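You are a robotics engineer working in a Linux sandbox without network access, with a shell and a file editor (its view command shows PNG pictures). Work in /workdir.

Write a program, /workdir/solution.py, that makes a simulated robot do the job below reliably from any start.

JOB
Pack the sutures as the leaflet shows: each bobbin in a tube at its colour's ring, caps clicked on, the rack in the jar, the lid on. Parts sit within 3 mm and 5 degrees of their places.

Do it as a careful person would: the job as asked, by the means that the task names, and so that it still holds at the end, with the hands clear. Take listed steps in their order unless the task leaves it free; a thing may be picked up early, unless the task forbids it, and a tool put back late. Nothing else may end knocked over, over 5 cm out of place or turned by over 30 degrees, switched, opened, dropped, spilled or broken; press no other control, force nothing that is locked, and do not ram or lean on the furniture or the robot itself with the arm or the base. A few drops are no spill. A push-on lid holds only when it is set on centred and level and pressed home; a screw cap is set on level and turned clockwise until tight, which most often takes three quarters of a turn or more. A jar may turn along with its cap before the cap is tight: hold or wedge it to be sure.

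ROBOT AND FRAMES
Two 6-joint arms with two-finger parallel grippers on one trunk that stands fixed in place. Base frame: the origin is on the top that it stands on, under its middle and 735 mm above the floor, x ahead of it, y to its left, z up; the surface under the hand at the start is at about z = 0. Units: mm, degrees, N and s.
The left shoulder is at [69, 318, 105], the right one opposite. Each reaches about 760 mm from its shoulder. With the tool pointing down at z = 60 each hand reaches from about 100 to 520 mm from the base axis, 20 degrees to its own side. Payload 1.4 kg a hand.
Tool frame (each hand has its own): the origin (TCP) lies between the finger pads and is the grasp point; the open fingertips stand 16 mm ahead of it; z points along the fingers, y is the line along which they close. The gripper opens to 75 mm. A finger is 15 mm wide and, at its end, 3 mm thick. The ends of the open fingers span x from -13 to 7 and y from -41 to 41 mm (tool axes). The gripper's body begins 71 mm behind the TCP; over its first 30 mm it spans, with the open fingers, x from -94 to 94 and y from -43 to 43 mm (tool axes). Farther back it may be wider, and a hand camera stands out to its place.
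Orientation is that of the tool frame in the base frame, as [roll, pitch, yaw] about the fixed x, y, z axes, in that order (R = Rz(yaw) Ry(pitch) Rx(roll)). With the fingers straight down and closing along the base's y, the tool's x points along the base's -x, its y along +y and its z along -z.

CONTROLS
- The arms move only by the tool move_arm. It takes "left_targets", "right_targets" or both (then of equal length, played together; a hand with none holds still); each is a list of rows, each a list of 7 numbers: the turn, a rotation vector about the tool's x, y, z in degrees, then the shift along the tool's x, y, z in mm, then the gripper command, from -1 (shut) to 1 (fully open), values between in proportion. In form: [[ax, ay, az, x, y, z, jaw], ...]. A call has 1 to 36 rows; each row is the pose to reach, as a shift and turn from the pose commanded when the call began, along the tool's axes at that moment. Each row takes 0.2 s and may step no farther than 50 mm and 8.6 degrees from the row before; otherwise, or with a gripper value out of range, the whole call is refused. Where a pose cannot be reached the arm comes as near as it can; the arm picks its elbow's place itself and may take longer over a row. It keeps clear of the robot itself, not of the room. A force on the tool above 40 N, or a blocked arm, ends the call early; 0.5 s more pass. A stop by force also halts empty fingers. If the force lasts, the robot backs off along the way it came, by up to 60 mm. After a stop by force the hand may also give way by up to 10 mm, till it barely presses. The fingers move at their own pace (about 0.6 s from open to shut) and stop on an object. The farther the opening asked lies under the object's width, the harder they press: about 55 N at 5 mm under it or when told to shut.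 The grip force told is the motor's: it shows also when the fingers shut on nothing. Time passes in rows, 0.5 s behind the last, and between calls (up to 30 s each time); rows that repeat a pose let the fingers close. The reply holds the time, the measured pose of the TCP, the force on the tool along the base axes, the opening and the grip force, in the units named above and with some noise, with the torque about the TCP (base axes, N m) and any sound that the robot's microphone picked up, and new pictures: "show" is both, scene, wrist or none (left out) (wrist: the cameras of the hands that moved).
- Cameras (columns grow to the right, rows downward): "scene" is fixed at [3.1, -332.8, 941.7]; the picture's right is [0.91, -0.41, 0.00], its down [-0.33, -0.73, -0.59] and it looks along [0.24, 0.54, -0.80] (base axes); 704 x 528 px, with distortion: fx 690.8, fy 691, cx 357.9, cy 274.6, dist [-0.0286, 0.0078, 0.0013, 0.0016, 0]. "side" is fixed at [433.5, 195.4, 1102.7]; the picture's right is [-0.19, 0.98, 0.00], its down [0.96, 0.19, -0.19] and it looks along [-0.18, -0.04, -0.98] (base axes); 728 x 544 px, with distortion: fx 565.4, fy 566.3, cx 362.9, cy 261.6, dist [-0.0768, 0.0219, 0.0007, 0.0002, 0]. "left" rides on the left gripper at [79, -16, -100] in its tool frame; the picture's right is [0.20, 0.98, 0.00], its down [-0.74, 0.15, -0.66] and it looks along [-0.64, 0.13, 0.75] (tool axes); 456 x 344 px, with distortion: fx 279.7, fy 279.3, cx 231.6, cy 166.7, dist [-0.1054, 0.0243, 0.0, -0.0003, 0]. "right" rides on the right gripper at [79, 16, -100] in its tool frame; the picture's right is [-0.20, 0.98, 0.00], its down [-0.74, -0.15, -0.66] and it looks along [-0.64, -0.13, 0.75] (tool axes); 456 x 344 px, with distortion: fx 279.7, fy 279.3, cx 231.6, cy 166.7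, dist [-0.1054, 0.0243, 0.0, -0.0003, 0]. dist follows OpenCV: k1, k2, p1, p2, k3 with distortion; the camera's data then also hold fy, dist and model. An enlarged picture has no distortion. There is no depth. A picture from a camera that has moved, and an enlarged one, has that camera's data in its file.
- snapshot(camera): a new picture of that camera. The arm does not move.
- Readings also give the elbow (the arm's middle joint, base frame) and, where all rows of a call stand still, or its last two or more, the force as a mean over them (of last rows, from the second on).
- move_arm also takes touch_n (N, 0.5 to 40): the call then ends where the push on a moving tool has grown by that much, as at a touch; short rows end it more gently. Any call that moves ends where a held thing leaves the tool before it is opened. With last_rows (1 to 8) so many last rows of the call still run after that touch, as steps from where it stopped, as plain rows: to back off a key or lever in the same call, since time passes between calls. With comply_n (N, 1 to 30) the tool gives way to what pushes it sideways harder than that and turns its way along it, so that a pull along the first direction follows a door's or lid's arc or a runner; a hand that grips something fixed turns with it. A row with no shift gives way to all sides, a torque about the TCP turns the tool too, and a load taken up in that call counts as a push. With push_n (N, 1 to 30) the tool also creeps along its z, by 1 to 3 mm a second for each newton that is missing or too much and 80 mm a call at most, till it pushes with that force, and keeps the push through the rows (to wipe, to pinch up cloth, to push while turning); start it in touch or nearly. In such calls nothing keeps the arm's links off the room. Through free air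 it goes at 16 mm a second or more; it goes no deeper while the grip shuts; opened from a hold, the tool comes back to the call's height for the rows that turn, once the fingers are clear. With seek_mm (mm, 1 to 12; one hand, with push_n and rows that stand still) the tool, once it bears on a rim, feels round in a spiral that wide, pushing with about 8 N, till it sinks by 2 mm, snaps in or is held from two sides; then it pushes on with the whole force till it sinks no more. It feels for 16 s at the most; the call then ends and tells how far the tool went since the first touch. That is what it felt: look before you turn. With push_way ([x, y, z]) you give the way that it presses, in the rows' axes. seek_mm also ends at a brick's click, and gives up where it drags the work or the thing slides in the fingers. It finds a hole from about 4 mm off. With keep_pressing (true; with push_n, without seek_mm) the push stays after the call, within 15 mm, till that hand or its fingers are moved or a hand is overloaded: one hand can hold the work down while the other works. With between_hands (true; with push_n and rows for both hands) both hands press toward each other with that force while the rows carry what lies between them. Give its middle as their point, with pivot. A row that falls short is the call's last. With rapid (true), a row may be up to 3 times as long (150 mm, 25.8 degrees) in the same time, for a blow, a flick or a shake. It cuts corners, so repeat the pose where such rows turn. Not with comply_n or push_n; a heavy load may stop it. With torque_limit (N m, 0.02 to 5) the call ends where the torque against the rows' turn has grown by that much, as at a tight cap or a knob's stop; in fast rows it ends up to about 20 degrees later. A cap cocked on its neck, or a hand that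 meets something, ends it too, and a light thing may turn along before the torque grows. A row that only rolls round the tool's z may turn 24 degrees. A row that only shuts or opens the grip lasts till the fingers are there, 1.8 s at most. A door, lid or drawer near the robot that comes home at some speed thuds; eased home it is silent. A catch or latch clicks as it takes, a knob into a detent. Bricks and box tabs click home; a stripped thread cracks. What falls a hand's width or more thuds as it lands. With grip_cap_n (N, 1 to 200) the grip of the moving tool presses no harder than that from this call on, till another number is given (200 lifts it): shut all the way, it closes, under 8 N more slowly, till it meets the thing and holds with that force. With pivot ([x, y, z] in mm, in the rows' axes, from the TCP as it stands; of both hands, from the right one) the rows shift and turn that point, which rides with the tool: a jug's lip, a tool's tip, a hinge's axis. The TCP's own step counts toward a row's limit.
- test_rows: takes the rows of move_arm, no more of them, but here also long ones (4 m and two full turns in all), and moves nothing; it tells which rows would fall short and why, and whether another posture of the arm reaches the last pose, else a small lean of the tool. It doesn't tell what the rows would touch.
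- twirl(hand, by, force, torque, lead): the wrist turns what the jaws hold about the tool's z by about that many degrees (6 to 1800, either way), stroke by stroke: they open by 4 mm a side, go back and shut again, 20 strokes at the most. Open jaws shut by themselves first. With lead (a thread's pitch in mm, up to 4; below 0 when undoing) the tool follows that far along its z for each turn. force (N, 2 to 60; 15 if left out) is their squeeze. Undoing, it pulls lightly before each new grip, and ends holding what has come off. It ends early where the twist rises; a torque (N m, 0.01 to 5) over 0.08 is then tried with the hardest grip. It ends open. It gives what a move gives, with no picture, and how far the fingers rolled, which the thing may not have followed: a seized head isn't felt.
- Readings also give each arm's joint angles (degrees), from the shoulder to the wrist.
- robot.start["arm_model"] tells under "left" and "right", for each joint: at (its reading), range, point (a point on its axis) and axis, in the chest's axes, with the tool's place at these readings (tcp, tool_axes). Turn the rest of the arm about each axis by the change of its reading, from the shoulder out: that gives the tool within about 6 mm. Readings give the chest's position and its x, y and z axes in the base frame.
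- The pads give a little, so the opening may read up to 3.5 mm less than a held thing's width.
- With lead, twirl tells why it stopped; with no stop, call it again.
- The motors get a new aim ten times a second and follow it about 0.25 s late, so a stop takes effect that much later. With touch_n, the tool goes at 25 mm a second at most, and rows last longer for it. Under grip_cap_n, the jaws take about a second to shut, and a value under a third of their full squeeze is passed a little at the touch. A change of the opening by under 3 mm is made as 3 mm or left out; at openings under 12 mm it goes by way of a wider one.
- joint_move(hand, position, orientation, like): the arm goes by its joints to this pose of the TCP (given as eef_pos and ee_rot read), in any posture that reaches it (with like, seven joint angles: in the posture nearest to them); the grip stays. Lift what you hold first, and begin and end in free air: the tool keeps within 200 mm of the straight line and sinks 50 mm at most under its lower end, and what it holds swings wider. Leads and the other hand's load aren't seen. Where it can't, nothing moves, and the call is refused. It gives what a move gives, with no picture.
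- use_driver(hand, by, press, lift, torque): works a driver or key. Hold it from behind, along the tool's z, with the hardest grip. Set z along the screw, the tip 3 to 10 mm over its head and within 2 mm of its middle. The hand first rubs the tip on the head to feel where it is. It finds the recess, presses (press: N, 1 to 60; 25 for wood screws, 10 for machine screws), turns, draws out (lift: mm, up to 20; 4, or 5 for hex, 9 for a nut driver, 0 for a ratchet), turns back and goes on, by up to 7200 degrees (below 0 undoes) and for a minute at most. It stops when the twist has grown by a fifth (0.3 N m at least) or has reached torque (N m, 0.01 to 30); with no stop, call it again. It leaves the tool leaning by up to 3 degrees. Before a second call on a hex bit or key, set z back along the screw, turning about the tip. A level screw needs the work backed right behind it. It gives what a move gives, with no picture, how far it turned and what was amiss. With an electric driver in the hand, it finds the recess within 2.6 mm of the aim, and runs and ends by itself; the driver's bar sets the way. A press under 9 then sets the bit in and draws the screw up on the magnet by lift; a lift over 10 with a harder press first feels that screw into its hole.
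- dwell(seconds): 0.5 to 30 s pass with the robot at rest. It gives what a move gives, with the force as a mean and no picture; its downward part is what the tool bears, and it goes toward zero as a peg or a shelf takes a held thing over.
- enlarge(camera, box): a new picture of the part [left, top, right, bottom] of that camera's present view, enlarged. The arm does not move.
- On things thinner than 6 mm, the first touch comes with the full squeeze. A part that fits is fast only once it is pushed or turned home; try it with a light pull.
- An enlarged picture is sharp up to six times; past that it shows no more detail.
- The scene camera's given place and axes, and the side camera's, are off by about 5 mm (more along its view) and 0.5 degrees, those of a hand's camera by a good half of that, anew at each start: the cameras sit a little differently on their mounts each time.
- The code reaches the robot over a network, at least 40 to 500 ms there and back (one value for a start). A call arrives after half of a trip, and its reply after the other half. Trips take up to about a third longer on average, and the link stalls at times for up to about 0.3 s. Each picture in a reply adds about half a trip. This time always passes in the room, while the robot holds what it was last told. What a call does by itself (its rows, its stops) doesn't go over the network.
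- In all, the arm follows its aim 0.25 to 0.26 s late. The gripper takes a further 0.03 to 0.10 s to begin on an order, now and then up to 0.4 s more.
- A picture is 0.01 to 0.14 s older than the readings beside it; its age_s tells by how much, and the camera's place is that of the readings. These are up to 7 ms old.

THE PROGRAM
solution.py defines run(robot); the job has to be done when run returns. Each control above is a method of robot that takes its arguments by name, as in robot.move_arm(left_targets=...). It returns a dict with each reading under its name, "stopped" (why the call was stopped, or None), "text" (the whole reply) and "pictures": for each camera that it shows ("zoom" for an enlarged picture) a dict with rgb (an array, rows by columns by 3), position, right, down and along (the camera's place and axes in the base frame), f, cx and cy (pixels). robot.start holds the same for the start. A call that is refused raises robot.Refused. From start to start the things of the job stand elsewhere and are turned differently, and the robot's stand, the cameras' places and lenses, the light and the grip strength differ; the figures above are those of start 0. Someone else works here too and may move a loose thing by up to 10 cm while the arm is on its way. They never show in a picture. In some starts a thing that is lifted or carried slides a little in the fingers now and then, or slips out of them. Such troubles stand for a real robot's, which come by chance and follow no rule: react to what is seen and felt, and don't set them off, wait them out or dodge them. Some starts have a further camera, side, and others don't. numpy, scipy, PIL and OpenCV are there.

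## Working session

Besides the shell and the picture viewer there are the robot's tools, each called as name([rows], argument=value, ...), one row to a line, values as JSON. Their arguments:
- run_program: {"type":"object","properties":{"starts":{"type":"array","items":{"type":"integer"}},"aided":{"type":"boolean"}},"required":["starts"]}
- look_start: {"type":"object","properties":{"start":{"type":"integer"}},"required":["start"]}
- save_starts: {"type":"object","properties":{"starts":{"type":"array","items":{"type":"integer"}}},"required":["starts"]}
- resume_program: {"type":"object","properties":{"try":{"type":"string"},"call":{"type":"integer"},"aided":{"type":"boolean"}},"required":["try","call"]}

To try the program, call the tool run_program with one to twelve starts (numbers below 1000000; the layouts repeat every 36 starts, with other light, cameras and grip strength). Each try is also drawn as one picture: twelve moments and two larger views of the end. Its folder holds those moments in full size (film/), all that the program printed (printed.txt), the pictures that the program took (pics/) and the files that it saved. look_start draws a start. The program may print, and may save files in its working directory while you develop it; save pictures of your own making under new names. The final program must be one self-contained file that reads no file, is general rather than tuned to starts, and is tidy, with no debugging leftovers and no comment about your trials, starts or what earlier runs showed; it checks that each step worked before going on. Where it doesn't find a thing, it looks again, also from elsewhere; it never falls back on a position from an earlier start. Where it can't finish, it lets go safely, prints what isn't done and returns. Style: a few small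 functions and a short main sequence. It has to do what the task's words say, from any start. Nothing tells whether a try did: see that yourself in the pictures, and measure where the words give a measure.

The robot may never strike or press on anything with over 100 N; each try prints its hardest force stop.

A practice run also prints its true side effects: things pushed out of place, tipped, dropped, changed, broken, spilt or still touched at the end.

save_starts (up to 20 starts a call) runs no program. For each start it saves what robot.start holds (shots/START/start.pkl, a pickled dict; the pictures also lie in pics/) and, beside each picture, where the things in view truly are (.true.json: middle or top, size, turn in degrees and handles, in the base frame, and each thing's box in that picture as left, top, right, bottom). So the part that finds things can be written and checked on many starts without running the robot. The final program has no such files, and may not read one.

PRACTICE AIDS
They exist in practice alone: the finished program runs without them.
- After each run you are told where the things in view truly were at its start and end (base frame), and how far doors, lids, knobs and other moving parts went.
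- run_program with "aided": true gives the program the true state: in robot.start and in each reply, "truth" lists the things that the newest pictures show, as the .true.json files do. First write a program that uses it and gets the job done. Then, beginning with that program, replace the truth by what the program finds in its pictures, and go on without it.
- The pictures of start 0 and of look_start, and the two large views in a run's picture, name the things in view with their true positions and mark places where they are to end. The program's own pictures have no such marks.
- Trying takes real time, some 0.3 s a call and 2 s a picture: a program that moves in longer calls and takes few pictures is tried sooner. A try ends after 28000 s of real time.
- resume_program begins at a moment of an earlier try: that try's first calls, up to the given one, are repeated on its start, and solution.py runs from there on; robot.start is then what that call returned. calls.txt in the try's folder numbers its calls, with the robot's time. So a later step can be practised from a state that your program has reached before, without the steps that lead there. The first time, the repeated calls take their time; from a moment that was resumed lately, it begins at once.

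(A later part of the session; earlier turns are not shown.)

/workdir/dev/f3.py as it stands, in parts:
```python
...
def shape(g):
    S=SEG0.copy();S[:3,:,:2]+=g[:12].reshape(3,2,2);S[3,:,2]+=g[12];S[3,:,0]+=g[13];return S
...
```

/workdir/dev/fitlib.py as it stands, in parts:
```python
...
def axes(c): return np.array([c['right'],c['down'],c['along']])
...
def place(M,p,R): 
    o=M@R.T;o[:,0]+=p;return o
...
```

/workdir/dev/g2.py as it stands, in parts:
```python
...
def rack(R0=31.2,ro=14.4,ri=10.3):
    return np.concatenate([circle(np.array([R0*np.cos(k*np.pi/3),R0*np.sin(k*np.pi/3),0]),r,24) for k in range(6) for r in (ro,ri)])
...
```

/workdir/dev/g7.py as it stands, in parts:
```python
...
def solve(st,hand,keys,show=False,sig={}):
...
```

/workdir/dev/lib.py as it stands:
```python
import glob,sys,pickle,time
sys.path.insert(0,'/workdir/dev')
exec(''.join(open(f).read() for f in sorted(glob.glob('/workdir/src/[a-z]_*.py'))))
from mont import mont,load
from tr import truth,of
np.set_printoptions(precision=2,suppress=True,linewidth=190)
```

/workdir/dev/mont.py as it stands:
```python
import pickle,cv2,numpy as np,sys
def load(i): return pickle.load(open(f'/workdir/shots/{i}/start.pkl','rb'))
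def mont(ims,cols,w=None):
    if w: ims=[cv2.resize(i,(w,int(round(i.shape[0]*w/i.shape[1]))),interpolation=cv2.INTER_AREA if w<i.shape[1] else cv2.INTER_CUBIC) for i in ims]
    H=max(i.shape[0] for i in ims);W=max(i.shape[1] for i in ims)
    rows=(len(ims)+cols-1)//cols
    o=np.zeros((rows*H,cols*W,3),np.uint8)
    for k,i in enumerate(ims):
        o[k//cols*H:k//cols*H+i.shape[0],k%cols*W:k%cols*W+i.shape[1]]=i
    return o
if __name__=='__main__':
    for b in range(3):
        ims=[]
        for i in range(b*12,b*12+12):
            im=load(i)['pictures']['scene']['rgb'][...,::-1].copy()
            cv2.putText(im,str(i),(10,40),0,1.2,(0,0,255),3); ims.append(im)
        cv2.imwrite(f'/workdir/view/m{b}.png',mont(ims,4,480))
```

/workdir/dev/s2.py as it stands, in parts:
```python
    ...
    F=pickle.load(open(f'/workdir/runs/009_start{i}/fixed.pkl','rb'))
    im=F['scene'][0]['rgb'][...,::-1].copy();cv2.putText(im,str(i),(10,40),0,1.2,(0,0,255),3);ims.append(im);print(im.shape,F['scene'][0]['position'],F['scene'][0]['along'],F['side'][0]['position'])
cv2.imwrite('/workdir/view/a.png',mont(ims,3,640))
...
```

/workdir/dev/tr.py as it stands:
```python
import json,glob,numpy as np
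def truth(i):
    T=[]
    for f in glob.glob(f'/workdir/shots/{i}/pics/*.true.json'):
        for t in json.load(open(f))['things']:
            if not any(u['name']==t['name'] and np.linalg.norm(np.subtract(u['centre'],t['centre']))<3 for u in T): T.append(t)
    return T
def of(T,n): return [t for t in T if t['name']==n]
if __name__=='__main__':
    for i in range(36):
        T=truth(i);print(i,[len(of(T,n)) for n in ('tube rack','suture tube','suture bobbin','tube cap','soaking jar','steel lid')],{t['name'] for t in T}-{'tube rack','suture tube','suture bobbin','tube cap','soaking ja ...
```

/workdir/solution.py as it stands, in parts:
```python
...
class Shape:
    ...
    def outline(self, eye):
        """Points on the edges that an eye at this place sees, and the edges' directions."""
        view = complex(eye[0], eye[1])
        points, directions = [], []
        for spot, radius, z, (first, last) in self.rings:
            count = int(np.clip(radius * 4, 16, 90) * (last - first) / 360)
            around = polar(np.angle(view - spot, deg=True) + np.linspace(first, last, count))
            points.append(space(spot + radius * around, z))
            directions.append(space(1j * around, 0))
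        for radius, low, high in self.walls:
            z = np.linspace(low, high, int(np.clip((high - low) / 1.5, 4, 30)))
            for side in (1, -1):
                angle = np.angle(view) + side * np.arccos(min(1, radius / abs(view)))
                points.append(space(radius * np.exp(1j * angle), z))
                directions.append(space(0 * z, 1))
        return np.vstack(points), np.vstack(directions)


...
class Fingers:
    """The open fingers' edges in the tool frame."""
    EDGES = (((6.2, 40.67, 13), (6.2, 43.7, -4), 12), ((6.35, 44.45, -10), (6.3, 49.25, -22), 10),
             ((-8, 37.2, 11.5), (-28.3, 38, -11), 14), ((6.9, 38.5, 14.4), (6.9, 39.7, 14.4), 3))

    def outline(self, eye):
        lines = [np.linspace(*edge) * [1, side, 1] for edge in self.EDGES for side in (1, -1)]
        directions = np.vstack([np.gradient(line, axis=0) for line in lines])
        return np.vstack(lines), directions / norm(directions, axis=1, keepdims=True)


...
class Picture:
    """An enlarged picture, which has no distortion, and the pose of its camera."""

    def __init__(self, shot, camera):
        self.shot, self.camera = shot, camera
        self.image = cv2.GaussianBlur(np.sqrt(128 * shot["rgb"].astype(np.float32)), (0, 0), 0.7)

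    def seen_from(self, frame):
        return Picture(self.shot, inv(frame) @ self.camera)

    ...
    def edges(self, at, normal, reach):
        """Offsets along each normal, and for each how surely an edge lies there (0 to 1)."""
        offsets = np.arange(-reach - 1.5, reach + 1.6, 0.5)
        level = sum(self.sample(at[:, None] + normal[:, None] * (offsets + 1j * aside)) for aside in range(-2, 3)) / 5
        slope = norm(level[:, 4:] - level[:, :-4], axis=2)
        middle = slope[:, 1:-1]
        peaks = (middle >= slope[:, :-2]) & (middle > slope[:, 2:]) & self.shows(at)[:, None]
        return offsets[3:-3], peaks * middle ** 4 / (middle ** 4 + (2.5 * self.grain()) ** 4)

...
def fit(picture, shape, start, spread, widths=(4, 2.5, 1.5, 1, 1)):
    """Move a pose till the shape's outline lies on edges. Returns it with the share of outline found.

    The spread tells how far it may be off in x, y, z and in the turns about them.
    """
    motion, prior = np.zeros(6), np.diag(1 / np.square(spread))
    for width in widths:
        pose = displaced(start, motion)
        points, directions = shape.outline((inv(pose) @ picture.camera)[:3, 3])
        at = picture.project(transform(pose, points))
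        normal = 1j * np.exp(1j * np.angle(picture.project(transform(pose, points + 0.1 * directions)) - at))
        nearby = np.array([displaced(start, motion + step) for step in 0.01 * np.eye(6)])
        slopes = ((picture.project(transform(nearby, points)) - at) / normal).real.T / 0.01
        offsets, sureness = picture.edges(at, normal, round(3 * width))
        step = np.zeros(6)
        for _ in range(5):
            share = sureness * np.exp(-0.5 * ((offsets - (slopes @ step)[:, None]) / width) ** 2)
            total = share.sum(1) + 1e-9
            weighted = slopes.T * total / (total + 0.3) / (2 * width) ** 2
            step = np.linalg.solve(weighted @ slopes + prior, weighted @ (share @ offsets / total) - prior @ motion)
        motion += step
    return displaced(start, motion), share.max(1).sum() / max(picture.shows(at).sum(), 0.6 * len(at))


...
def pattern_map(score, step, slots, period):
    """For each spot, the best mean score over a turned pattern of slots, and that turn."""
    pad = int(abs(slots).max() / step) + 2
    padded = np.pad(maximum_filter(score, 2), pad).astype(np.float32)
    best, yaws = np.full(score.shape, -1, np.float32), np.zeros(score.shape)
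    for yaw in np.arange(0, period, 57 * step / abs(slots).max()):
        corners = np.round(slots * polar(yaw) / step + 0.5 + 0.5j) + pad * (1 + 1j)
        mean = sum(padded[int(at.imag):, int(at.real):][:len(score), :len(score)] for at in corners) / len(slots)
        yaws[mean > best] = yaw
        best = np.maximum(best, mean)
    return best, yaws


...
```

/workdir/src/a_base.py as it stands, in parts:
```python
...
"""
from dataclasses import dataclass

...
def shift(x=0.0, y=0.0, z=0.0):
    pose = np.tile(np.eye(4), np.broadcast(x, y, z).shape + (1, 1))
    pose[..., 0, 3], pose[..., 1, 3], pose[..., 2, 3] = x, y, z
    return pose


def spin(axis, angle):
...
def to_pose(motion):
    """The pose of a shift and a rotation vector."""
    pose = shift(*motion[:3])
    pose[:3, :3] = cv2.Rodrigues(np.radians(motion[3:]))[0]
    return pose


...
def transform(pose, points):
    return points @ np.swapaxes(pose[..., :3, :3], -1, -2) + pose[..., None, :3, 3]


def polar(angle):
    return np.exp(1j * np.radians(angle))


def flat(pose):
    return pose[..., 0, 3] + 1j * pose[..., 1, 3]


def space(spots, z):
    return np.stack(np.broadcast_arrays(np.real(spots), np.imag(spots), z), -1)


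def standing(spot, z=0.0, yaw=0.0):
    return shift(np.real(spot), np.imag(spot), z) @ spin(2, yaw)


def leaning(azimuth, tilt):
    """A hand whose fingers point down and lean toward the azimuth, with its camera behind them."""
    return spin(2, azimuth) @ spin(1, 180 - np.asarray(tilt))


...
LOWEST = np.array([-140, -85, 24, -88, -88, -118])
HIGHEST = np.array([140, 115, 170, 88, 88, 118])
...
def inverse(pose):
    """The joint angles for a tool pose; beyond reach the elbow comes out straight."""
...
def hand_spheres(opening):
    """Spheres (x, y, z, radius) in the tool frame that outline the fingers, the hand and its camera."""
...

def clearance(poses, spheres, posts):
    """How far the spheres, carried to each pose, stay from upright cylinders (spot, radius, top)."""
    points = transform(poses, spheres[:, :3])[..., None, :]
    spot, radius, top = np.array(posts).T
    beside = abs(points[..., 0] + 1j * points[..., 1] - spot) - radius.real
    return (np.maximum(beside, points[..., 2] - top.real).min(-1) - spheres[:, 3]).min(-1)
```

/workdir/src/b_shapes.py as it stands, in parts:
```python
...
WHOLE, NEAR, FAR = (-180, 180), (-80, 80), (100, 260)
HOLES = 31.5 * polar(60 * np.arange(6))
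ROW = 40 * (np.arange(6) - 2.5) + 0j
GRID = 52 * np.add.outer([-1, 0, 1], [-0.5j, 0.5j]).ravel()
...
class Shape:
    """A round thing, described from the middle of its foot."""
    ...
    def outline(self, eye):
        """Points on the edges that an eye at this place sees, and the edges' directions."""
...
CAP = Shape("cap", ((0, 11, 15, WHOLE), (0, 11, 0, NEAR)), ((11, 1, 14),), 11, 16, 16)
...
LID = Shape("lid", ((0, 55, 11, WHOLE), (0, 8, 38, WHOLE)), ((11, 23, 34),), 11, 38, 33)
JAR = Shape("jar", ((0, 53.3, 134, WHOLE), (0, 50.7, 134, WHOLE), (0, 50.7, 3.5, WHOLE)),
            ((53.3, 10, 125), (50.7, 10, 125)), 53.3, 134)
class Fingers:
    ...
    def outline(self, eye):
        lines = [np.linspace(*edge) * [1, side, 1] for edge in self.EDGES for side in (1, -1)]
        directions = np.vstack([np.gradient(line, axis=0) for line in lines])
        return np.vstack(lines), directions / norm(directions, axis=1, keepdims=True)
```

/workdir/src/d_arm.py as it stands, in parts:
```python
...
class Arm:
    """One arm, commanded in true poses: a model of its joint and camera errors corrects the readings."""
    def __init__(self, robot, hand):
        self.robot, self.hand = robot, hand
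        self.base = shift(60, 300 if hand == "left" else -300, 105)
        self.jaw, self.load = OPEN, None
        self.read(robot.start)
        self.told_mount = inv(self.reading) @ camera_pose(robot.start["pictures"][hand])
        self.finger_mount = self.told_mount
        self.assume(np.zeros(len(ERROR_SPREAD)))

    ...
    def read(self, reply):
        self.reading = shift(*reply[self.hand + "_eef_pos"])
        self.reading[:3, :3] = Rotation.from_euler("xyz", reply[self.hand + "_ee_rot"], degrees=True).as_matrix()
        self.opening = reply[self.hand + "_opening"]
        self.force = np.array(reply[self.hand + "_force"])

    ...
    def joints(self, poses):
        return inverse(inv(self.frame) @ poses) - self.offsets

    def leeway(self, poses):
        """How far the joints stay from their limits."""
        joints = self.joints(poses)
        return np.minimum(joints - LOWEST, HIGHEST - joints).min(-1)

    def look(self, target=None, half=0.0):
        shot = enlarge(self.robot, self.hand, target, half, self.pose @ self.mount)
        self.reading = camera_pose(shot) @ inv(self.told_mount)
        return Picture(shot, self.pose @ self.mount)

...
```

View /workdir/view/a.png

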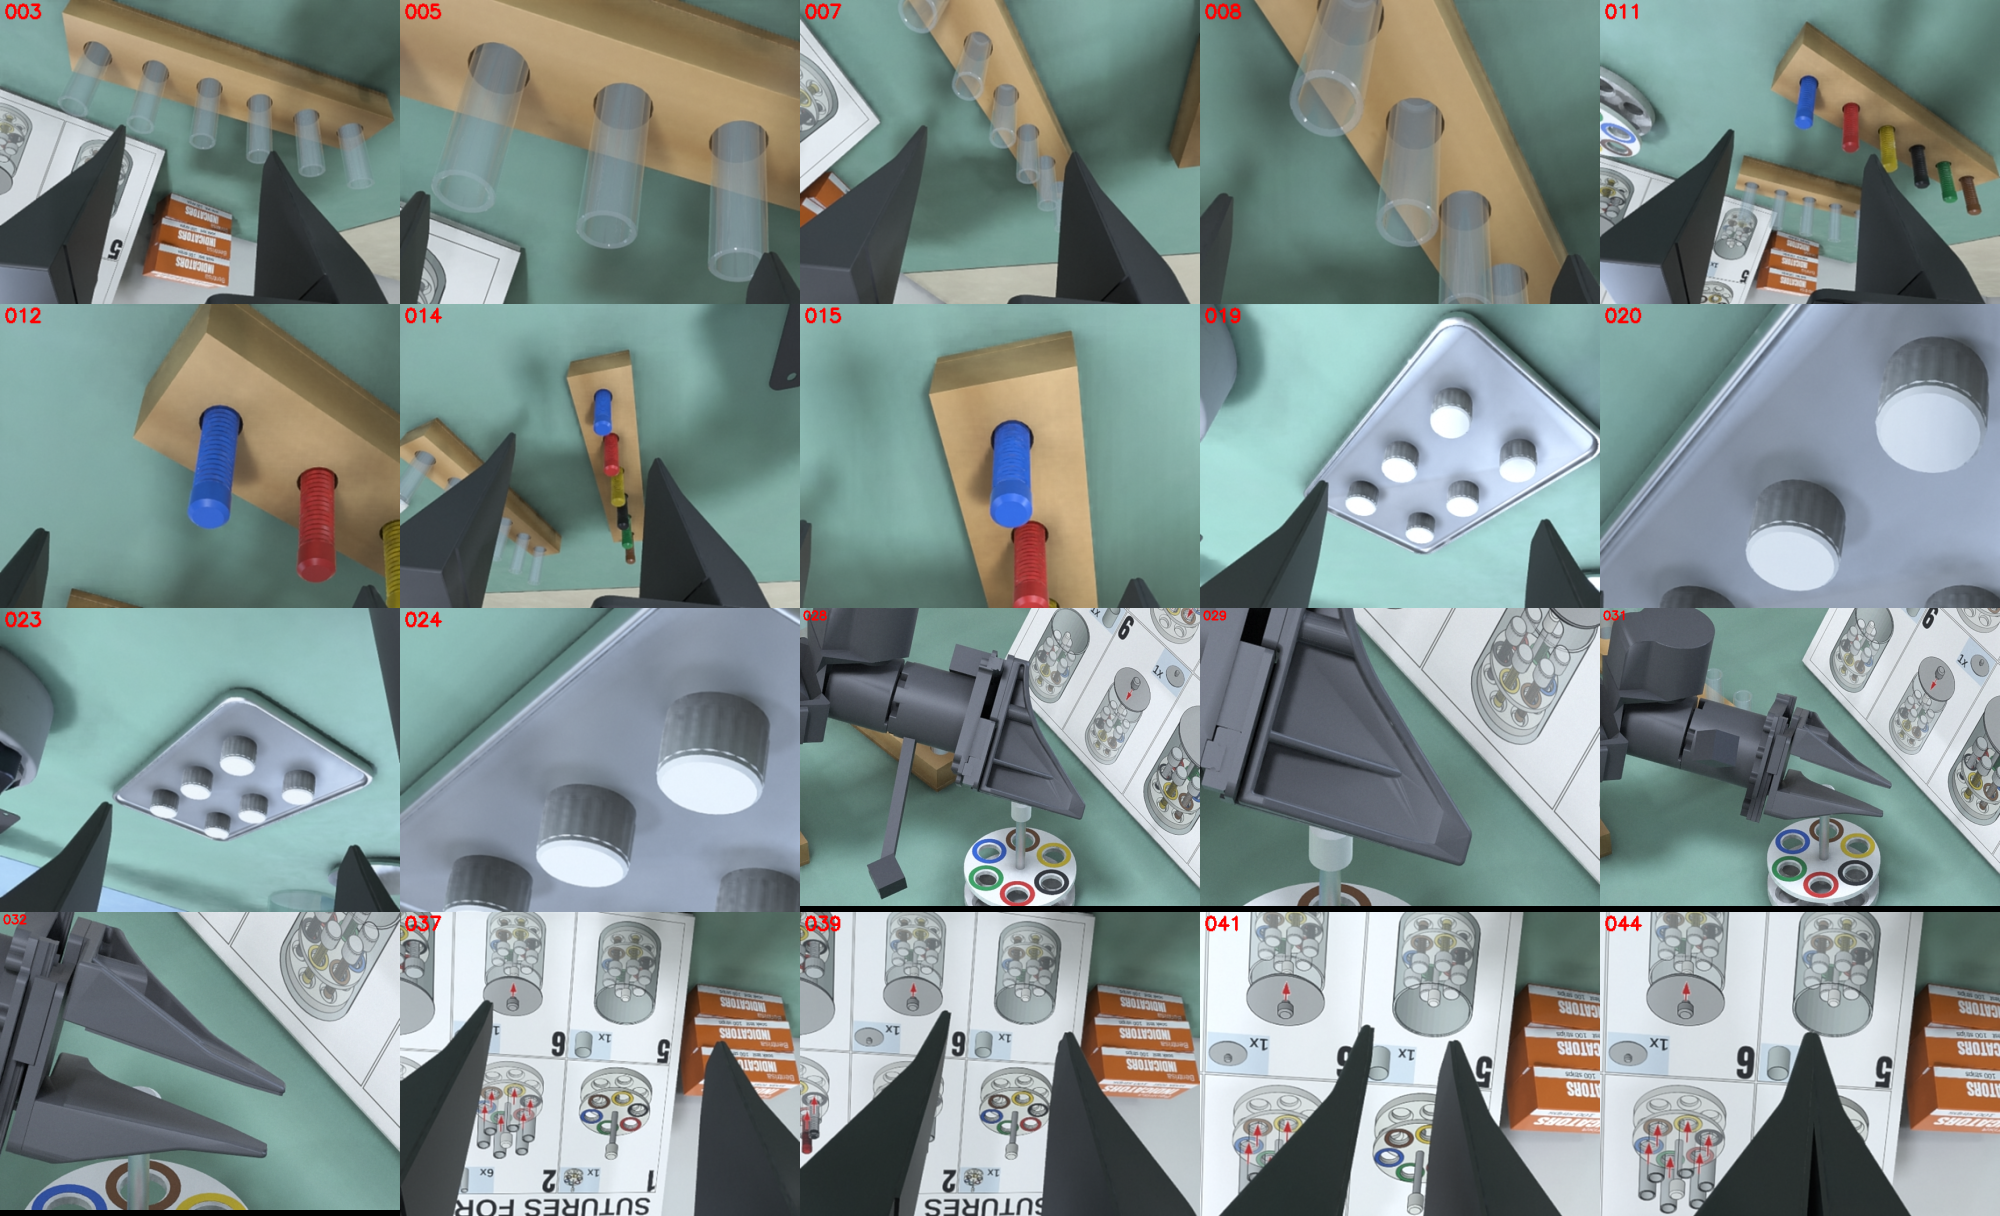

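```bash
cd /workdir && cp src/c_vision.py dev/c_vision_old.txt && cat > src/c_vision.py <<'E'
# ---------------------------------------------------------------- seeing

def camera_pose(shot):
    pose = shift(*shot["position"])
    pose[:3, :3] = Rotation.from_matrix(np.array([shot["right"], shot["down"], shot["along"]]).T).as_matrix()
    return pose


def sample(image, at, border=cv2.BORDER_REPLICATE):
    return cv2.remap(image, np.float32(at.real), np.float32(at.imag), cv2.INTER_LINEAR, borderMode=border)


class Picture:
    """An enlarged picture, which has no distortion, and the pose of its camera."""

    def __init__(self, shot, camera):
        self.shot, self.camera = shot, camera
        self.image = cv2.GaussianBlur(np.sqrt(128 * shot["rgb"].astype(np.float32)), (0, 0), 0.7)
        self.grain = max(0.3, 1.3 * np.median(norm(self.image[2::8, ::4] - self.image[:-2:8, ::4], axis=2)))
        tensor = ((cv2.Sobel(self.image, -1, 1, 0) + 1j * cv2.Sobel(self.image, -1, 0, 1)) ** 2).sum(2) / 64
        self.normals = np.dstack([tensor.real, tensor.imag]) / (abs(tensor) + self.grain ** 2)[..., None]

    def project(self, points):
        x, y, z = np.moveaxis((points - self.camera[:3, 3]) @ self.camera[:3, :3], -1, 0)
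        return (x + 1j * y) / np.maximum(z, 1) * self.shot["f"] + complex(self.shot["cx"], self.shot["cy"])

    def shows(self, at, margin=2):
        height, width = self.image.shape[:2]
        return (at.real > margin) & (at.imag > margin) & (at.real < width - margin) & (at.imag < height - margin)

    def pixel(self, pose):
        """The width of a pixel at this pose."""
        return norm((pose - self.camera)[:3, 3]) / self.shot["f"]

    def trace(self, shape, pose):
        """The shape's outline, where it lies in the picture, and its normals there."""
        points, directions = shape.outline((inv(pose) @ self.camera)[:3, 3])
        at, beside = (self.project(transform(pose, points + step * directions)) for step in (0, 0.1))
        return points, at, 1j * np.exp(1j * np.angle(beside - at))

    def match(self, shape, pose, shifts):
        """How well the outline runs along edges (up to 1), for each shift in the pose's own axes."""
        points, _, normal = self.trace(shape, pose)
        seen = sample(self.normals, self.project(transform(pose, points + shifts[:, None])), cv2.BORDER_CONSTANT)
        return (seen[..., 0] @ (normal ** 2).real + seen[..., 1] @ (normal ** 2).imag) / len(points)

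    def edges(self, at, normal, reach):
        """Offsets along each normal, and for each how surely an edge lies there (0 to 1)."""
        offsets = np.arange(-reach - 1.5, reach + 1.6, 0.5)
        level = sum(sample(self.image, at[:, None] + normal[:, None] * (offsets + 1j * aside)) for aside in range(-2, 3))
        slope = norm(level[:, 4:] - level[:, :-4], axis=2) / 5
        middle = slope[:, 1:-1]
        peaks = (middle >= slope[:, :-2]) & (middle > slope[:, 2:]) & self.shows(at)[:, None]
        return offsets[3:-3], peaks * middle ** 4 / (middle ** 4 + (2.5 * self.grain) ** 4)

    def fit(self, shape, start, spread, pivot=0.0, widths=(3, 2, 1.5, 1, 1)):
        """Move a pose till the shape's outline lies on edges. Returns it with the share of outline found.

        The spread tells how far it may be off along its own axes, and turned about them at the pivot's height.
        """
        def moved(motion):
            return start @ shift(z=pivot) @ to_pose(motion) @ shift(z=-pivot)

        motion, prior = np.zeros(6), np.diag(1 / np.square(spread))
        for width in widths:
            points, at, normal = self.trace(shape, moved(motion))
            nearby = np.array([moved(motion + step) for step in 0.01 * np.eye(6)])
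            slopes = ((self.project(transform(nearby, points)) - at) / normal).real.T / 0.01
            offsets, sureness = self.edges(at, normal, round(3 * width))
            step = np.zeros(6)
            for _ in range(5):
                share = sureness * np.exp(-0.5 * ((offsets - (slopes @ step)[:, None]) / width) ** 2)
                total = share.sum(1) + 1e-9
                weighted = slopes.T * total / (total + 0.3) / (2 * width) ** 2
                step = np.linalg.solve(weighted @ slopes + prior, weighted @ (share @ offsets / total) - prior @ motion)
            motion += step
        return moved(motion), share.max(1).sum() / max(self.shows(at).sum(), 0.6 * len(at))

    def locate(self, shape, guess, reach, spread, pivot=0.0):
        """Fit a shape that stands up to reach beside the guess."""
        step = max(1.5 * self.pixel(guess), reach / 50)
        shifts = space(square(0, reach, step).ravel(), 0)
        return self.fit(shape, guess @ shift(*shifts[self.match(shape, guess, shifts).argmax()]), spread, pivot)


def square(middle, half, step):
    line = step * np.arange(-(half // step), half // step + 1)
    return middle + line + 1j * line[:, None]


def score_map(pictures, shape, z, grid, size=40):
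    """The best match that any picture gives for the shape standing at each spot of the grid."""
    score = np.zeros(grid.shape, np.float32)
    for row, column in product(range(0, len(grid), size), repeat=2):
        patch = np.s_[row:row + size, column:column + size]
        middle, spots = grid[patch].mean(), grid[patch]
        for picture in pictures:
            if picture.shows(picture.project(space(spots[::13, ::13], z + shape.top / 2))).any():
                found = picture.match(shape, standing(middle, z), space(spots.ravel() - middle, 0))
                score[patch] = np.maximum(score[patch], found.reshape(spots.shape))
    return score


def pattern_map(score, step, slots, period):
    """For each spot, the best mean score over a turned pattern of slots, and that turn."""
    span = max(abs(slots).max(), 1)
    pad, size = int(span / step) + 2, len(score)
    padded = np.pad(maximum_filter(score, 2), pad)
    best, yaws = np.zeros_like(score), np.zeros_like(score)
    for yaw in np.arange(0, period, 57 * step / span):
        corners = np.round(slots * polar(yaw) / step + 0.5 + 0.5j) + pad * (1 + 1j)
        mean = sum(padded[int(at.imag):, int(at.real):][:size, :size] for at in corners) / len(slots)
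        yaws[mean > best] = yaw
        best = np.maximum(best, mean)
    return best, yaws


E
sed -i 's/^from dataclasses import dataclass$/from dataclasses import dataclass\nfrom itertools import product/; /fftconvolve/d' src/a_base.py
cd dev; cat > d3.py <<'E'
from lib import *
RING=Shape('ring',((0,14.55,40,WHOLE),(0,10.4,40,WHOLE)),top=80)
TB=Shape('tube',((0,8.5,72,WHOLE),(0,9.5,23,NEAR)),((8.5,30,70),),8.5,72)
BB=Shape("bobbin", ((0, 6, 58.5, FAR),(0,6.8,21,NEAR)), ((6, 24, 57),), 6, 60, 58)
M={'tube rack':(RING,0,HOLES,60),'suture tube':(TB,5,ROW,180),'suture bobbin':(BB,5,ROW,180),'tube cap':(CAP,4,GRID,180),'soaking jar':(JAR,0,np.zeros(1),1),'steel lid':(LID,0,np.zeros(1),1)}
t0=time.time()
for i in (0,4,10,12,18,28,30)[:int(sys.argv[1])]:
    F=pickle.load(open(f'/workdir/runs/009_start{i}/fixed.pkl','rb'));T=truth(i)
    for c in F:
        P=[Picture(s,camera_pose(s)) for s in F[c][1:]];o=f'{i:2} {c:5} g{P[0].grain:.1f}'
        G=square(400+100j,480,1.5)
        for n,(sh,z,slots,per) in M.items():
            S,Y=pattern_map(score_map(P,sh,z,G),1.5,slots,per)
            t=np.array([x['centre'][:2] for x in of(T,n)]).mean(0);o+=' |'
            for _ in range(3):
                k=S.argmax();g=G.flat[k];o+=f" {S.flat[k]:.2f}{'*' if abs(g-complex(*t))<(90 if n=='tube cap' else 45) else ' '}";S=np.where(abs(G-g)<110,-1,S)
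        print(o,round(time.time()-t0),flush=True)
E
timeout 550 python d3.py 7
```

```text
 0 scene g1.2 | 0.91* 0.33  0.27  | 0.66* 0.46  0.40  | 0.94* 0.58  0.52  | 0.85* 0.32  0.27  | 0.68* 0.44  0.33  | 0.82* 0.49  0.35  20
 0 side  g1.6 | 0.93* 0.26  0.23  | 0.69* 0.39  0.38  | 0.81* 0.57  0.48  | 0.69* 0.39  0.36  | 0.74  0.61* 0.44  | 0.97* 0.48  0.37  42
 4 scene g1.2 | 0.89* 0.33  0.24  | 0.61* 0.38  0.35  | 0.92* 0.64  0.51  | 0.42* 0.34  0.27  | 0.50* 0.38  0.30  | 0.80* 0.40  0.32  62
 4 side  g2.1 | 0.93* 0.27  0.24  | 0.62* 0.40  0.38  | 0.86* 0.63  0.51  | 0.70* 0.39  0.32  | 0.59* 0.51  0.44  | 0.80* 0.51  0.35  82
10 scene g1.9 | 0.91* 0.35  0.29  | 0.58* 0.32  0.31  | 0.89* 0.49  0.47  | 0.77* 0.35* 0.26  | 0.42* 0.30  0.27  | 0.73* 0.36  0.33  102
10 side  g1.2 | 0.90* 0.34  0.30  | 0.68* 0.54  0.42  | 0.88* 0.61  0.55  | 0.84* 0.39  0.35  | 0.63* 0.49  0.45  | 0.81* 0.61  0.51  123
12 scene g1.5 | 0.90* 0.34  0.33  | 0.55* 0.42  0.35  | 0.84* 0.62  0.48  | 0.86* 0.31  0.30  | 0.59* 0.46  0.38  | 0.81* 0.50  0.38  144
12 side  g1.5 | 0.91* 0.34  0.30  | 0.57* 0.56  0.45  | 0.86* 0.67  0.62  | 0.58* 0.41  0.41  | 0.53* 0.51  0.49  | 0.79* 0.52  0.42  166
18 scene g0.9 | 0.46* 0.35  0.28  | 0.51* 0.37  0.36  | 0.92* 0.60  0.52  | 0.30  0.29  0.26  | 0.28  0.27  0.26  | 0.35  0.34  0.32  189
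18 side  g1.3 | 0.92* 0.35  0.32  | 0.65* 0.45  0.36  | 0.89* 0.68  0.57  | 0.86* 0.38  0.31  | 0.66* 0.52  0.50  | 0.82* 0.56  0.49  212
28 scene g0.9 | 0.89* 0.33  0.28  | 0.39* 0.36  0.30  | 0.90* 0.54  0.51  | 0.68* 0.37  0.30  | 0.41* 0.29  0.29  | 0.45  0.44  0.38  234
28 side  g1.6 | 0.93* 0.32  0.31  | 0.63* 0.50  0.40  | 0.87* 0.58  0.56  | 0.84* 0.38  0.34  | 0.70* 0.54  0.44  | 0.73* 0.52  0.47  256
30 scene g0.9 | 0.90* 0.34  0.29  | 0.69* 0.39  0.38  | 0.91* 0.73  0.58  | 0.59* 0.31  0.30* | 0.75* 0.38  0.35  | 0.94* 0.44  0.42  273
30 side  g1.0 | 0.91* 0.27  0.26  | 0.57  0.46* 0.40  | 0.75* 0.61  0.53  | 0.58* 0.43  0.38  | 0.64* 0.62  0.53  | 0.89* 0.50  0.47  297
```

```bash
cd /workdir/dev && cat > s7.py <<'E'
from lib import *
from scipy.optimize import minimize
D=pickle.load(open(f'/workdir/runs/009_start0/tests.pkl','rb'))
T=np.array([d[0] for d in D]);ok=np.array(['every' in d[1]['text'] for d in D])
base=shift(60,300,105);L=inv(base)@T
def model(p,L):
    q=inverse(L);U=inv(spin(2,q[...,0])@shift(20,0,0)@spin(1,q[...,1]))@L
    S=np.array([p[:4],[p[4],p[5],p[6],p[7]],[p[4],-p[5],p[6],p[7]],[0,0,0,p[8]]]);P=transform(L,S[:,:3]);V=transform(U,S[:,:3])
    db=np.hypot(np.hypot(P[...,0],P[...,1]),np.maximum(0,P[...,2]-p[9]))-S[:,3]-45
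    du=np.hypot(np.hypot(V[...,0],V[...,1]),np.maximum(0,np.maximum(-V[...,2],V[...,2]-264)))-S[:,3]-p[10]
    return np.minimum(db,du).min(-1)
p0=np.array([74,-17,-121,27, -12,35,-65,40, 15, 25,42.])
def loss(p):
    d=model(p,L)*np.where(ok,1,-1);return np.log1p(np.exp(-d/3)).sum()+((p-p0)**2).sum()/2/30**2
r=minimize(loss,p0,method='Powell');r=minimize(loss,r.x);d=model(r.x,L)
print(r.fun,r.x.round(),((d>0)!=ok).sum(),np.sort(d[~ok])[-8:],np.sort(d[ok])[:8])
AZ,TI=np.arange(-180,180,10),np.arange(-15,50,5)
H=leaning(AZ,TI[:,None])@shift(1,0,-11)
for rad in (101,115,140,170):
  for z in (55,):
    P=shift(rad,0,z-105)@H
    def lee(P):
        q=inverse(P);return np.minimum(q-LOWEST,HIGHEST-q).min(-1)
    le=np.minimum(lee(P),lee(shift(z=30)@P));m=np.minimum(model(r.x,P),model(r.x,shift(z=30)@P))
    print('r',rad,'az',' '.join(f'{a:4d}' for a in AZ[6:31]))
    for t,a,b in zip(TI,le,m): print(f'{t:8d}',' '.join(f'{y:4.0f}' if x>1 and y>-9 else '   .' for x,y in list(zip(a,b))[6:31]))
E
python s7.py
```

```text
34.44126422660632 [  79.  -20. -123.   23.  -15.   25.  -59.   46.   15.   26.   42.] 10 [-2.7  -2.05 -0.81 -0.34  0.61  3.12 14.41 17.58] [-21.55  -5.3   -3.78  -1.59  -1.54  -1.2    0.6    0.96]
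r 101 az -120 -110 -100  -90  -80  -70  -60  -50  -40  -30  -20  -10    0   10   20   30   40   50   60   70   80   90  100  110  120
     -15    .    .    .    .    .    .   -4    1   -5    .    .   -9   -4    3   11   14    9    3   -4    .    .    .    .    .    .
     -10    .    .    .    .    .    .   -8   -2   -6    .    .    .   -9   -1    8    9    4   -2   -8    .    .    .    .    .    .
      -5    .    .    .    .    .    .    .   -6   -7    .    .    .    .   -5    6    4   -1   -6    .    .    .    .    .    .    .
       0    .    .    .    .    .    .    .    .   -7    .    .    .    .   -9    3   -1   -6    .    .    .    .    .    .    .    .
       5    .    .    .    .    .    .    .    .    .    .    .    .    .    .   -2   -7    .    .    .    .    .    .    .    .    .
      10    .    .    .    .    .    .    .    .    .    .    .    .    .    .   -8    .    .    .    .    .    .    .    .    .    .
      15    .    .    .    .    .    .    .    .    .    .    .    .    .    .    .    .    .    .    .    .    .    .    .    .    .
      20    .    .    .    .    .    .    .    .    .    .    .    .    .    .    .    .    .    .    .    .    .    .    .    .    .
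      25    .    .    .    .    .    .    .    .    .    .    .    .    .    .    .    .    .    .    .    .    .    .    .    .    .
      30    .    .    .    .    .    .    .    .    .    .    .    .    .    .    .    .    .    .    .    .    .    .    .    .    .
      35    .    .    .    .    .    .    .    .    .    .    .    .    .    .    .    .    .    .    .    .    .    .    .    .    .
      40    .    .    .    .    .    .    .    .    .    .    .    .    .    .    .    .    .    .    .    .    .    .    .    .    .
      45    .    .    .    .    .    .    .    .    .    .    .    .    .    .    .    .    .    .    .    .    .    .    .    .    .
r 115 az -120 -110 -100  -90  -80  -70  -60  -50  -40  -30  -20  -10    0   10   20   30   40   50   60   70   80   90  100  110  120
     -15    .    .    .    .   -4    3    9   11    4   -0   -2   -0    4   11   19   28   22   16    9    3   -4    .    .    .    .
     -10    .    .    .    .   -6   -1    5   11    3   -4   -7   -6   -1    7   16   23   17   11    5   -1   -6    .    .    .    .
      -5    .    .    .    .   -8   -4    1    7    1   -7    .    .   -6    3   14   17   12    7    1   -4   -8    .    .    .    .
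       0    .    .    .    .    .   -7   -2    2    0    .    .    .    .   -2   11   12    7    2   -2   -7    .    .    .    .    .
       5    .    .    .    .    .    .   -6   -2    0    .    .    .    .   -6    8    6    2   -2   -6    .    .    .    .    .    .
      10    .    .    .    .    .    .    .   -7   -3    .    .    .    .    .    5    1   -3   -7    .    .    .    .    .    .    .
      15    .    .    .    .    .    .    .    .   -8    .    .    .    .    .   -1   -5   -8    .    .    .    .    .    .    .    .
      20    .    .    .    .    .    .    .    .    .    .    .    .    .    .   -7    .    .    .    .    .    .    .    .    .    .
      25    .    .    .    .    .    .    .    .    .    .    .    .    .    .    .    .    .    .    .    .    .    .    .    .    .
      30    .    .    .    .    .    .    .    .    .    .    .    .    .    .    .    .    .    .    .    .    .    .    .    .    .
      35    .    .    .    .    .    .    .    .    .    .    .    .    .    .    .    .    .    .    .    .    .    .    .    .    .
      40    .    .    .    .    .    .    .    .    .    .    .    .    .    .    .    .    .    .    .    .    .    .    .    .    .
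      45    .    .    .    .    .    .    .    .    .    .    .    .    .    .    .    .    .    .    .    .    .    .    .    .    .
r 140 az -120 -110 -100  -90  -80  -70  -60  -50  -40  -30  -20  -10    0   10   20   30   40   50   60   70   80   90  100  110  120
     -15    0    4    8   13   20   26   33   28   21   16   14   15   19   26   34   44   46   39   33   26   20   13    8    4    0
     -10    2    5    8   12   17   23   29   28   19   12    9   10   14   22   31   42   41   35   29   23   17   12    8    5    2
      -5    5    6    8   11   15   20   25   28   17    9    4    4    9   17   28   40   36   31   25   20   15   11    8    6    5
       0    7    7    8   11   14   17   22   26   15    5   -1   -2    3   12   24   36   31   26   22   17   14   11    8    7    7
       5   10    9    9   10   12   14   18   22   14    1   -7    .   -4    7   21   30   26   22   18   14   12   10    9    9   10
      10   13   11   10   10   10   12   14   17   12   -3    .    .    .    1   16   25   21   17   14   12   10   10   10   11   13
      15    .   14   11   10    9    9   11   13    9   -8    .    .    .   -7   10   19   16   13   11    9    9   10   11   14    .
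      20    .    .   13   10    8    7    8    9    6    .    .    .    .    .    5   14   11    9    8    7    8   10   13    .    .
      25    .    .   14   11    8    6    5    5    6    .    .    .    .    .    2    8    6    5    5    6    8   11   14    .    .
      30    .    .    .   11    7    4    2    1    2    .    .    .    .    .    1    3    2    1    2    4    7   11    .    .    .
      35    .    .    .    .    7    3   -0   -2   -2    .    .    .    .    .   -1   -2   -2   -2   -0    3    7    .    .    .    .
      40    .    .    .    .    .    2   -2   -5   -6    .    .    .    .    .   -4   -5   -6   -5   -2    2    .    .    .    .    .
      45    .    .    .    .    .    2   -3   -7   -8    .    .    .    .    .   -8   -9   -8   -7   -3    2    .    .    .    .    .
r 170 az -120 -110 -100  -90  -80  -70  -60  -50  -40  -30  -20  -10    0   10   20   30   40   50   60   70   80   90  100  110  120
     -15   29   32   37   42   48   55   57   48   40   35   33   33   37   44   53   63   74   68   62   55   48   42   37   32   29
     -10   31   33   37   41   46   52   58   48   39   32   29   29   33   41   50   61   70   64   58   52   46   41   37   33   31
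      -5   33   35   37   40   44   49   54   48   37   29   24   24   29   36   47   59   65   60   54   49   44   40   37   35   33
       0   36   36   38   40   43   46   51   47   35   25   19   18   23   31   43   57   60   55   51   46   43   40   38   36   36
       5   39   38   38   39   41   44   47   47   32   21   13   11   16   26   39   54   55   51   47   44   41   39   38   38   39
      10   42   40   39   39   40   41   44   46   29   16    6    3    8   19   34   50   50   46   44   41   40   39   39   40   42
      15    .   43   41   39   39   39   40   42   26   10   -1   -6   -1   12   28   46   45   42   40   39   39   39   41   43    .
      20    .    .   42   39   38   37   37   38   23    5    .    .    .    4   22   41   40   38   37   37   38   39   42    .    .
      25    .    .   44   40   37   35   34   34   18   -1    .    .    .   -4   15   36   35   34   34   35   37   40   44    .    .
      30    .    .    .   41   36   33   31   30   14   -8    .    .    .    .    9   31   31   30   31   33   36   41    .    .    .
      35    .    .    .   41   36   32   29   27   11    .    .    .    .    .    4   27   26   27   29   32   36   41    .    .    .
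      40    .    .    .    .   36   31   27   24   10    .    .    .    .    .    2   22   22   24   27   31   36    .    .    .    .
      45    .    .    .    .    .   30   25   21   11    .    .    .    .    .    2   18   19   21   25   30    .    .    .    .    .
```

```bash
cd /workdir && cat > src/b_shapes.py <<'E'
# ---------------------------------------------------------------- the things

WHOLE, NEAR, FAR = (-180, 180), (-80, 80), (100, 260)
HOLES = 31.5 * polar(60 * np.arange(6))
ROW = 40 * (np.arange(6) - 2.5) + 0j
GRID = 52 * np.add.outer([-1, 0, 1], [-0.5j, 0.5j]).ravel()


@dataclass(frozen=True, eq=False)
class Shape:
    """A thing's form, described from the middle of its foot."""
    name: str
    posts: tuple            # upright cylinders (spot, radius, top) that hold all of it
    rings: tuple = ()       # circular edges: (spot, radius, height, arc as seen from the camera)
    walls: tuple = ()       # round walls: (radius, from height, to height)
    width: float = 0.0      # between the fingers
    grip: float = 0.0       # height at which it is pinched

    @property
    def top(self):
        return max(top for _, _, top in self.posts)

    def outline(self, eye):
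        """Points on the edges that an eye at this place sees, and the edges' directions."""
        view = complex(eye[0], eye[1])
        points, directions = [], []
        for spot, radius, z, (first, last) in self.rings:
            count = int(np.clip(radius * 4, 24, 90) * (last - first) / 360)
            around = polar(np.angle(view - spot, deg=True) + np.linspace(first, last, count))
            points.append(space(spot + radius * around, z))
            directions.append(space(1j * around, 0))
        for radius, low, high in self.walls:
            z = np.linspace(low, high, int(np.clip((high - low) / 1.5, 4, 30)))
            for side in (1, -1):
                angle = np.angle(view) + side * np.arccos(min(1, radius / abs(view)))
                points.append(space(radius * np.exp(1j * angle), z))
                directions.append(space(0 * z, 1))
        return np.vstack(points), np.vstack(directions)


TUBE = Shape("tube", ((0, 8.5, 72),), ((0, 8.5, 72, WHOLE), (0, 7.0, 72, WHOLE)), ((8.5, 40, 70),), 17, 61)
BOBBIN = Shape("bobbin", ((0, 6, 60),), ((0, 4.5, 60, WHOLE), (0, 6, 58.5, FAR)), ((6, 30, 57),), 12, 50)
CAP = Shape("cap", ((0, 11, 16),), ((0, 11, 15, WHOLE), (0, 11, 0, NEAR)), ((11, 1, 14),), 22, 11.5)
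RING = Shape("ring", ((0, 14.55, 40),), ((0, 14.55, 40, WHOLE), (0, 10.4, 40, WHOLE)))
RACK = Shape("rack", ((0, 47, 40), (0, 8, 118)),
             tuple((spot, *ring[1:]) for spot in HOLES for ring in RING.rings), (), 16, 109)
LID = Shape("lid", ((0, 55, 11), (0, 11, 38)), ((0, 55, 11, WHOLE), (0, 8, 38, WHOLE)), ((11, 23, 34),), 22, 28)
JAR = Shape("jar", tuple((54 * polar(angle), 4, 134) for angle in range(0, 360, 8)),
            ((0, 53.3, 134, WHOLE), (0, 50.7, 134, WHOLE), (0, 50.7, 3.5, WHOLE)),
            ((53.3, 10, 125), (50.7, 10, 125)), 2.6, 124)
TUBE_BLOCK = Shape("block of tubes", tuple((spot, 31, 28) for spot in ROW))
BOBBIN_BLOCK = Shape("block of bobbins", tuple((spot, 31, 26) for spot in ROW))
TRAY = Shape("tray of caps", tuple((1.15 * spot, 42, 4) for spot in GRID))


class Fingers:
    """The open fingers' edges in the tool frame."""
    EDGES = (((6.2, 40.67, 13), (6.2, 43.7, -4), 12), ((6.35, 44.45, -10), (6.3, 49.25, -22), 10),
             ((-8, 37.2, 11.5), (-28.3, 38, -11), 14), ((6.9, 38.5, 14.4), (6.9, 39.7, 14.4), 3))

    def outline(self, eye):
        lines = [np.linspace(*edge) * [1, side, 1] for edge in self.EDGES for side in (1, -1)]
        directions = np.vstack([np.gradient(line, axis=0) for line in lines])
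        return np.vstack(lines), directions / norm(directions, axis=1, keepdims=True)


class Thing:
    """A shape at a place. It moves with what it is on: the table, another thing or a hand."""

    def __init__(self, shape, on, local):
        self.shape, self.on, self.local = shape, on, local

    @property
    def pose(self):
        return self.on.pose @ self.local

    @pose.setter
    def pose(self, pose):
        self.local = inv(self.on.pose) @ pose

    def put_on(self, on):
        self.local, self.on = inv(on.pose) @ self.pose, on

    def rides_on(self, other):
        return self is other or isinstance(self.on, Thing) and self.on.rides_on(other)


class Table:
    """All that is known to stand on the table."""
    pose = np.eye(4)

    def __init__(self):
        self.things = []

    def add(self, shape, on, local):
        self.things.append(Thing(shape, on, local))
        return self.things[-1]

    def all(self, shape, on=None):
        return [thing for thing in self.things if thing.shape is shape and on in (None, thing.on)]

    def posts(self, without=None):
        posts = [(0, 1e4, 0)]
        for thing in self.things:
            if not thing.rides_on(without):
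                pose = thing.pose
                posts += [(flat(pose @ standing(spot)), radius, pose[2, 3] + top)
                          for spot, radius, top in thing.shape.posts]
        return np.array(posts)


E
python - <<'E'
import re
s=open('/workdir/src/a_base.py').read()
i=s.index('def clearance')
s=s[:i]+'''def clearance(points, radii, posts):
    """How far groups of spheres stay from upright cylinders (spot, radius, top)."""
    spots, heights = points[..., 0] + 1j * points[..., 1], points[..., 2]
    least = np.full(spots.shape, 1e3)
    for spot, radius, top in posts:
        least = np.minimum(least, np.maximum(abs(spots - spot) - radius.real, heights - top.real))
    return (least - radii).min(-1)


'''
open('/workdir/src/a_base.py','w').write(s)
s=open('/workdir/src/d_arm.py').read()
s=s.replace('''    def look(self''','''    def elbow_room(self, poses):
        """How far the camera, the hand and the fingertips stay from the arm's own foot and upper arm."""
        spheres = np.array([(79, -20 * self.side, -123, 23), (-15, 25, -59, 46), (-15, -25, -59, 46), (0, 0, 0, 15)])
        swing, shoulder = np.moveaxis(self.joints(poses), -1, 0)[:2]
        gaps = []
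        for link, low, high, radius in ((self.frame, -105, 26, 45),
                                        (self.frame @ spin(2, swing) @ shift(20) @ spin(1, shoulder), 0, 264, 42)):
            points = transform(inv(link) @ poses, spheres[:, :3])
            gaps.append(norm(points - space(0, np.clip(points[..., 2], low, high)), axis=-1) - radius - spheres[:, 3])
        return np.minimum(*gaps).min(-1)

    def look(self''')
s=s.replace('''        self.base = shift(60, 300 if hand == "left" else -300, 105)
''','''        self.side = 1 if hand == "left" else -1
        self.base = shift(60, 300 * self.side, 105)
''')
open('/workdir/src/d_arm.py','w').write(s)
E
cat > src/e_plan.py <<'E'
# ---------------------------------------------------------------- choosing how to hold the hand

PINCH = shift(-1, 0, 11)        # between the pads, near their tips
AZIMUTHS, TILTS = np.arange(-180, 180, 10), np.arange(-15, 61, 5)
HANDS = leaning(AZIMUTHS, TILTS[:, None]) @ inv(PINCH)


def strain(margin, scale):
    return np.where(margin > 0, np.exp(-np.maximum(margin, 0) / scale), np.inf)


def hand_costs(arm, posts, pinch, rise, opening, watched):
    """A cost for each tilt and azimuth of a hand that rises from a pinch and sees a watched point."""
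    poses = shift(*pinch) @ HANDS
    stroke = np.stack([poses, shift(z=rise) @ poses])
    aside = np.angle(polar(AZIMUTHS) / (flat(poses[0, 0]) - flat(arm.base)), deg=True)
    cost = (strain(arm.leeway(stroke).min(0) - 1.5, 4) + strain(arm.elbow_room(stroke).min(0), 10)
            + ((TILTS[:, None] - 20) / 50) ** 2 + (aside / 150) ** 2)
    able = cost < np.inf
    posts = posts[abs(posts[:, 0] - complex(*pinch[:2])) - posts[:, 1].real < 220]
    spheres, cameras = hand_spheres(opening), stroke[1][able] @ arm.mount
    cost[able] += 3 * strain(clearance(transform(poses[able], spheres[:, :3]), spheres[:, 3], posts) - 1.5, 2)
    sight = watched + (cameras[:, None, :3, 3] - watched) * np.linspace(0.05, 0.7, 30)[:, None]
    screens = posts[posts[:, 2].real > watched[2] + 10] + [0, 9, 0]
    _, up, ahead = transform(inv(cameras), watched[None])[:, 0].T
    cost[able] += strain(clearance(sight, 0, screens) + 3, 3) + strain(up / ahead + 0.54, 0.03)
    return cost


E
cd dev; cat > p1.py <<'E'
from lib import *
import types
def world(i):
    S=load(i);rob=types.SimpleNamespace(start=S);T=truth(i);tab=Table()
    c=lambda n:np.array([complex(*t['centre'][:2]) for t in of(T,n)])
    r=of(T,'tube rack')[0];rack=tab.add(RACK,tab,standing(c('tube rack')[0],0,r['turn']+30 if np.isscalar(r['turn']) else r['turn'][2]+30))
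    for n,B,sh in(('suture tube',TUBE_BLOCK,TUBE),('suture bobbin',BOBBIN_BLOCK,BOBBIN)):
        p=c(n);k=np.unravel_index(abs(p-p[:,None]).argmax(),(len(p),)*2);b=tab.add(B,tab,standing(p.mean(),0,np.angle(p[k[0]]-p[k[1]],deg=True)))
        for s in ROW: tab.add(sh,b,standing(s,5))
    tr=tab.add(TRAY,tab,standing(c('tube cap')[0]))
    tab.add(CAP,tr,standing(0,4))
    tab.add(JAR,tab,standing(c('soaking jar')[0]));tab.add(LID,tab,standing(c('steel lid')[0]))
    arms=[Arm(rob,h) for h in('left','right')];arm=min(arms,key=lambda a:abs(flat(a.base)-flat(rack.pose)))
    return tab,rack,arm,arms
if __name__=='__main__':
  print(of(truth(0),'tube rack'))
  for i in map(int,sys.argv[1:]):
    t0=time.time();tab,rack,arm,_=world(i)
    def pc(th): return hand_costs(arm,tab.posts(th),th.pose[:3,3]+[0,0,th.shape.grip],30,th.shape.width+12,th.pose[:3,3]+[0,0,th.shape.top])
    print('== layout',i,'rack',round(abs(flat(rack.pose)-flat(arm.base))))
    for sh,zs,mouth,seat in((TUBE,[6],40,4),(BOBBIN,[38,46,54],76,6),(CAP,[66],76,66)):
        src=[pc(t).min(1) for t in tab.all(sh)];new=[tab.add(sh,rack,standing(h,seat)) for h in HOLES]
        o=[];rel=[]
        for h,me in zip(HOLES,new):
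            sp=flat(rack.pose@standing(h));rel.append(np.angle((sp-flat(rack.pose))/(flat(arm.base)-flat(rack.pose)),deg=True))
            P=tab.posts(me)
            if sh is CAP: P=P[abs(P[:,0]-sp)>1]
            o.append(np.min([hand_costs(arm,P,space(sp,z+sh.grip),mouth+6-z,sh.width+6,space(sp,mouth)).min(1)+(z-zs[0])/40 for z in zs],0))
        tot=np.array(src)[:,None]+np.array(o)[None];k=np.argsort(rel)
        print(f'{sh.name:7}','holes',np.array(rel)[k].round(),'worst src',tot.min(2).max(0)[k],'best src',tot.min(2).min(0)[k],'tilt',TILTS[tot.min(0).argmin(1)][k])
    print(round(time.time()-t0,1))
E
python p1.py 0 29 2 21 14 9
```

```text
[{'name': 'tube rack', 'centre': [222.0, 218.0, 59.0], 'size': [94.0, 94.0, 118.0], 'yaw': -71.0, 'tilt': 0, 'foot_top_z': [0.0, 118.0], 'box': [371, 237, 421, 288]}]Traceback (most recent call last):
  File "/workdir/dev/p1.py", line 18, in <module>
    t0=time.time();tab,rack,arm,_=world(i)
                                  ~~~~~^^^
  File "/workdir/dev/p1.py", line 6, in world
    r=of(T,'tube rack')[0];rack=tab.add(RACK,tab,standing(c('tube rack')[0],0,r['turn']+30 if np.isscalar(r['turn']) else r['turn'][2]+30))
                                                                                                          ~^^^^^^^^
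KeyError: 'turn'
```

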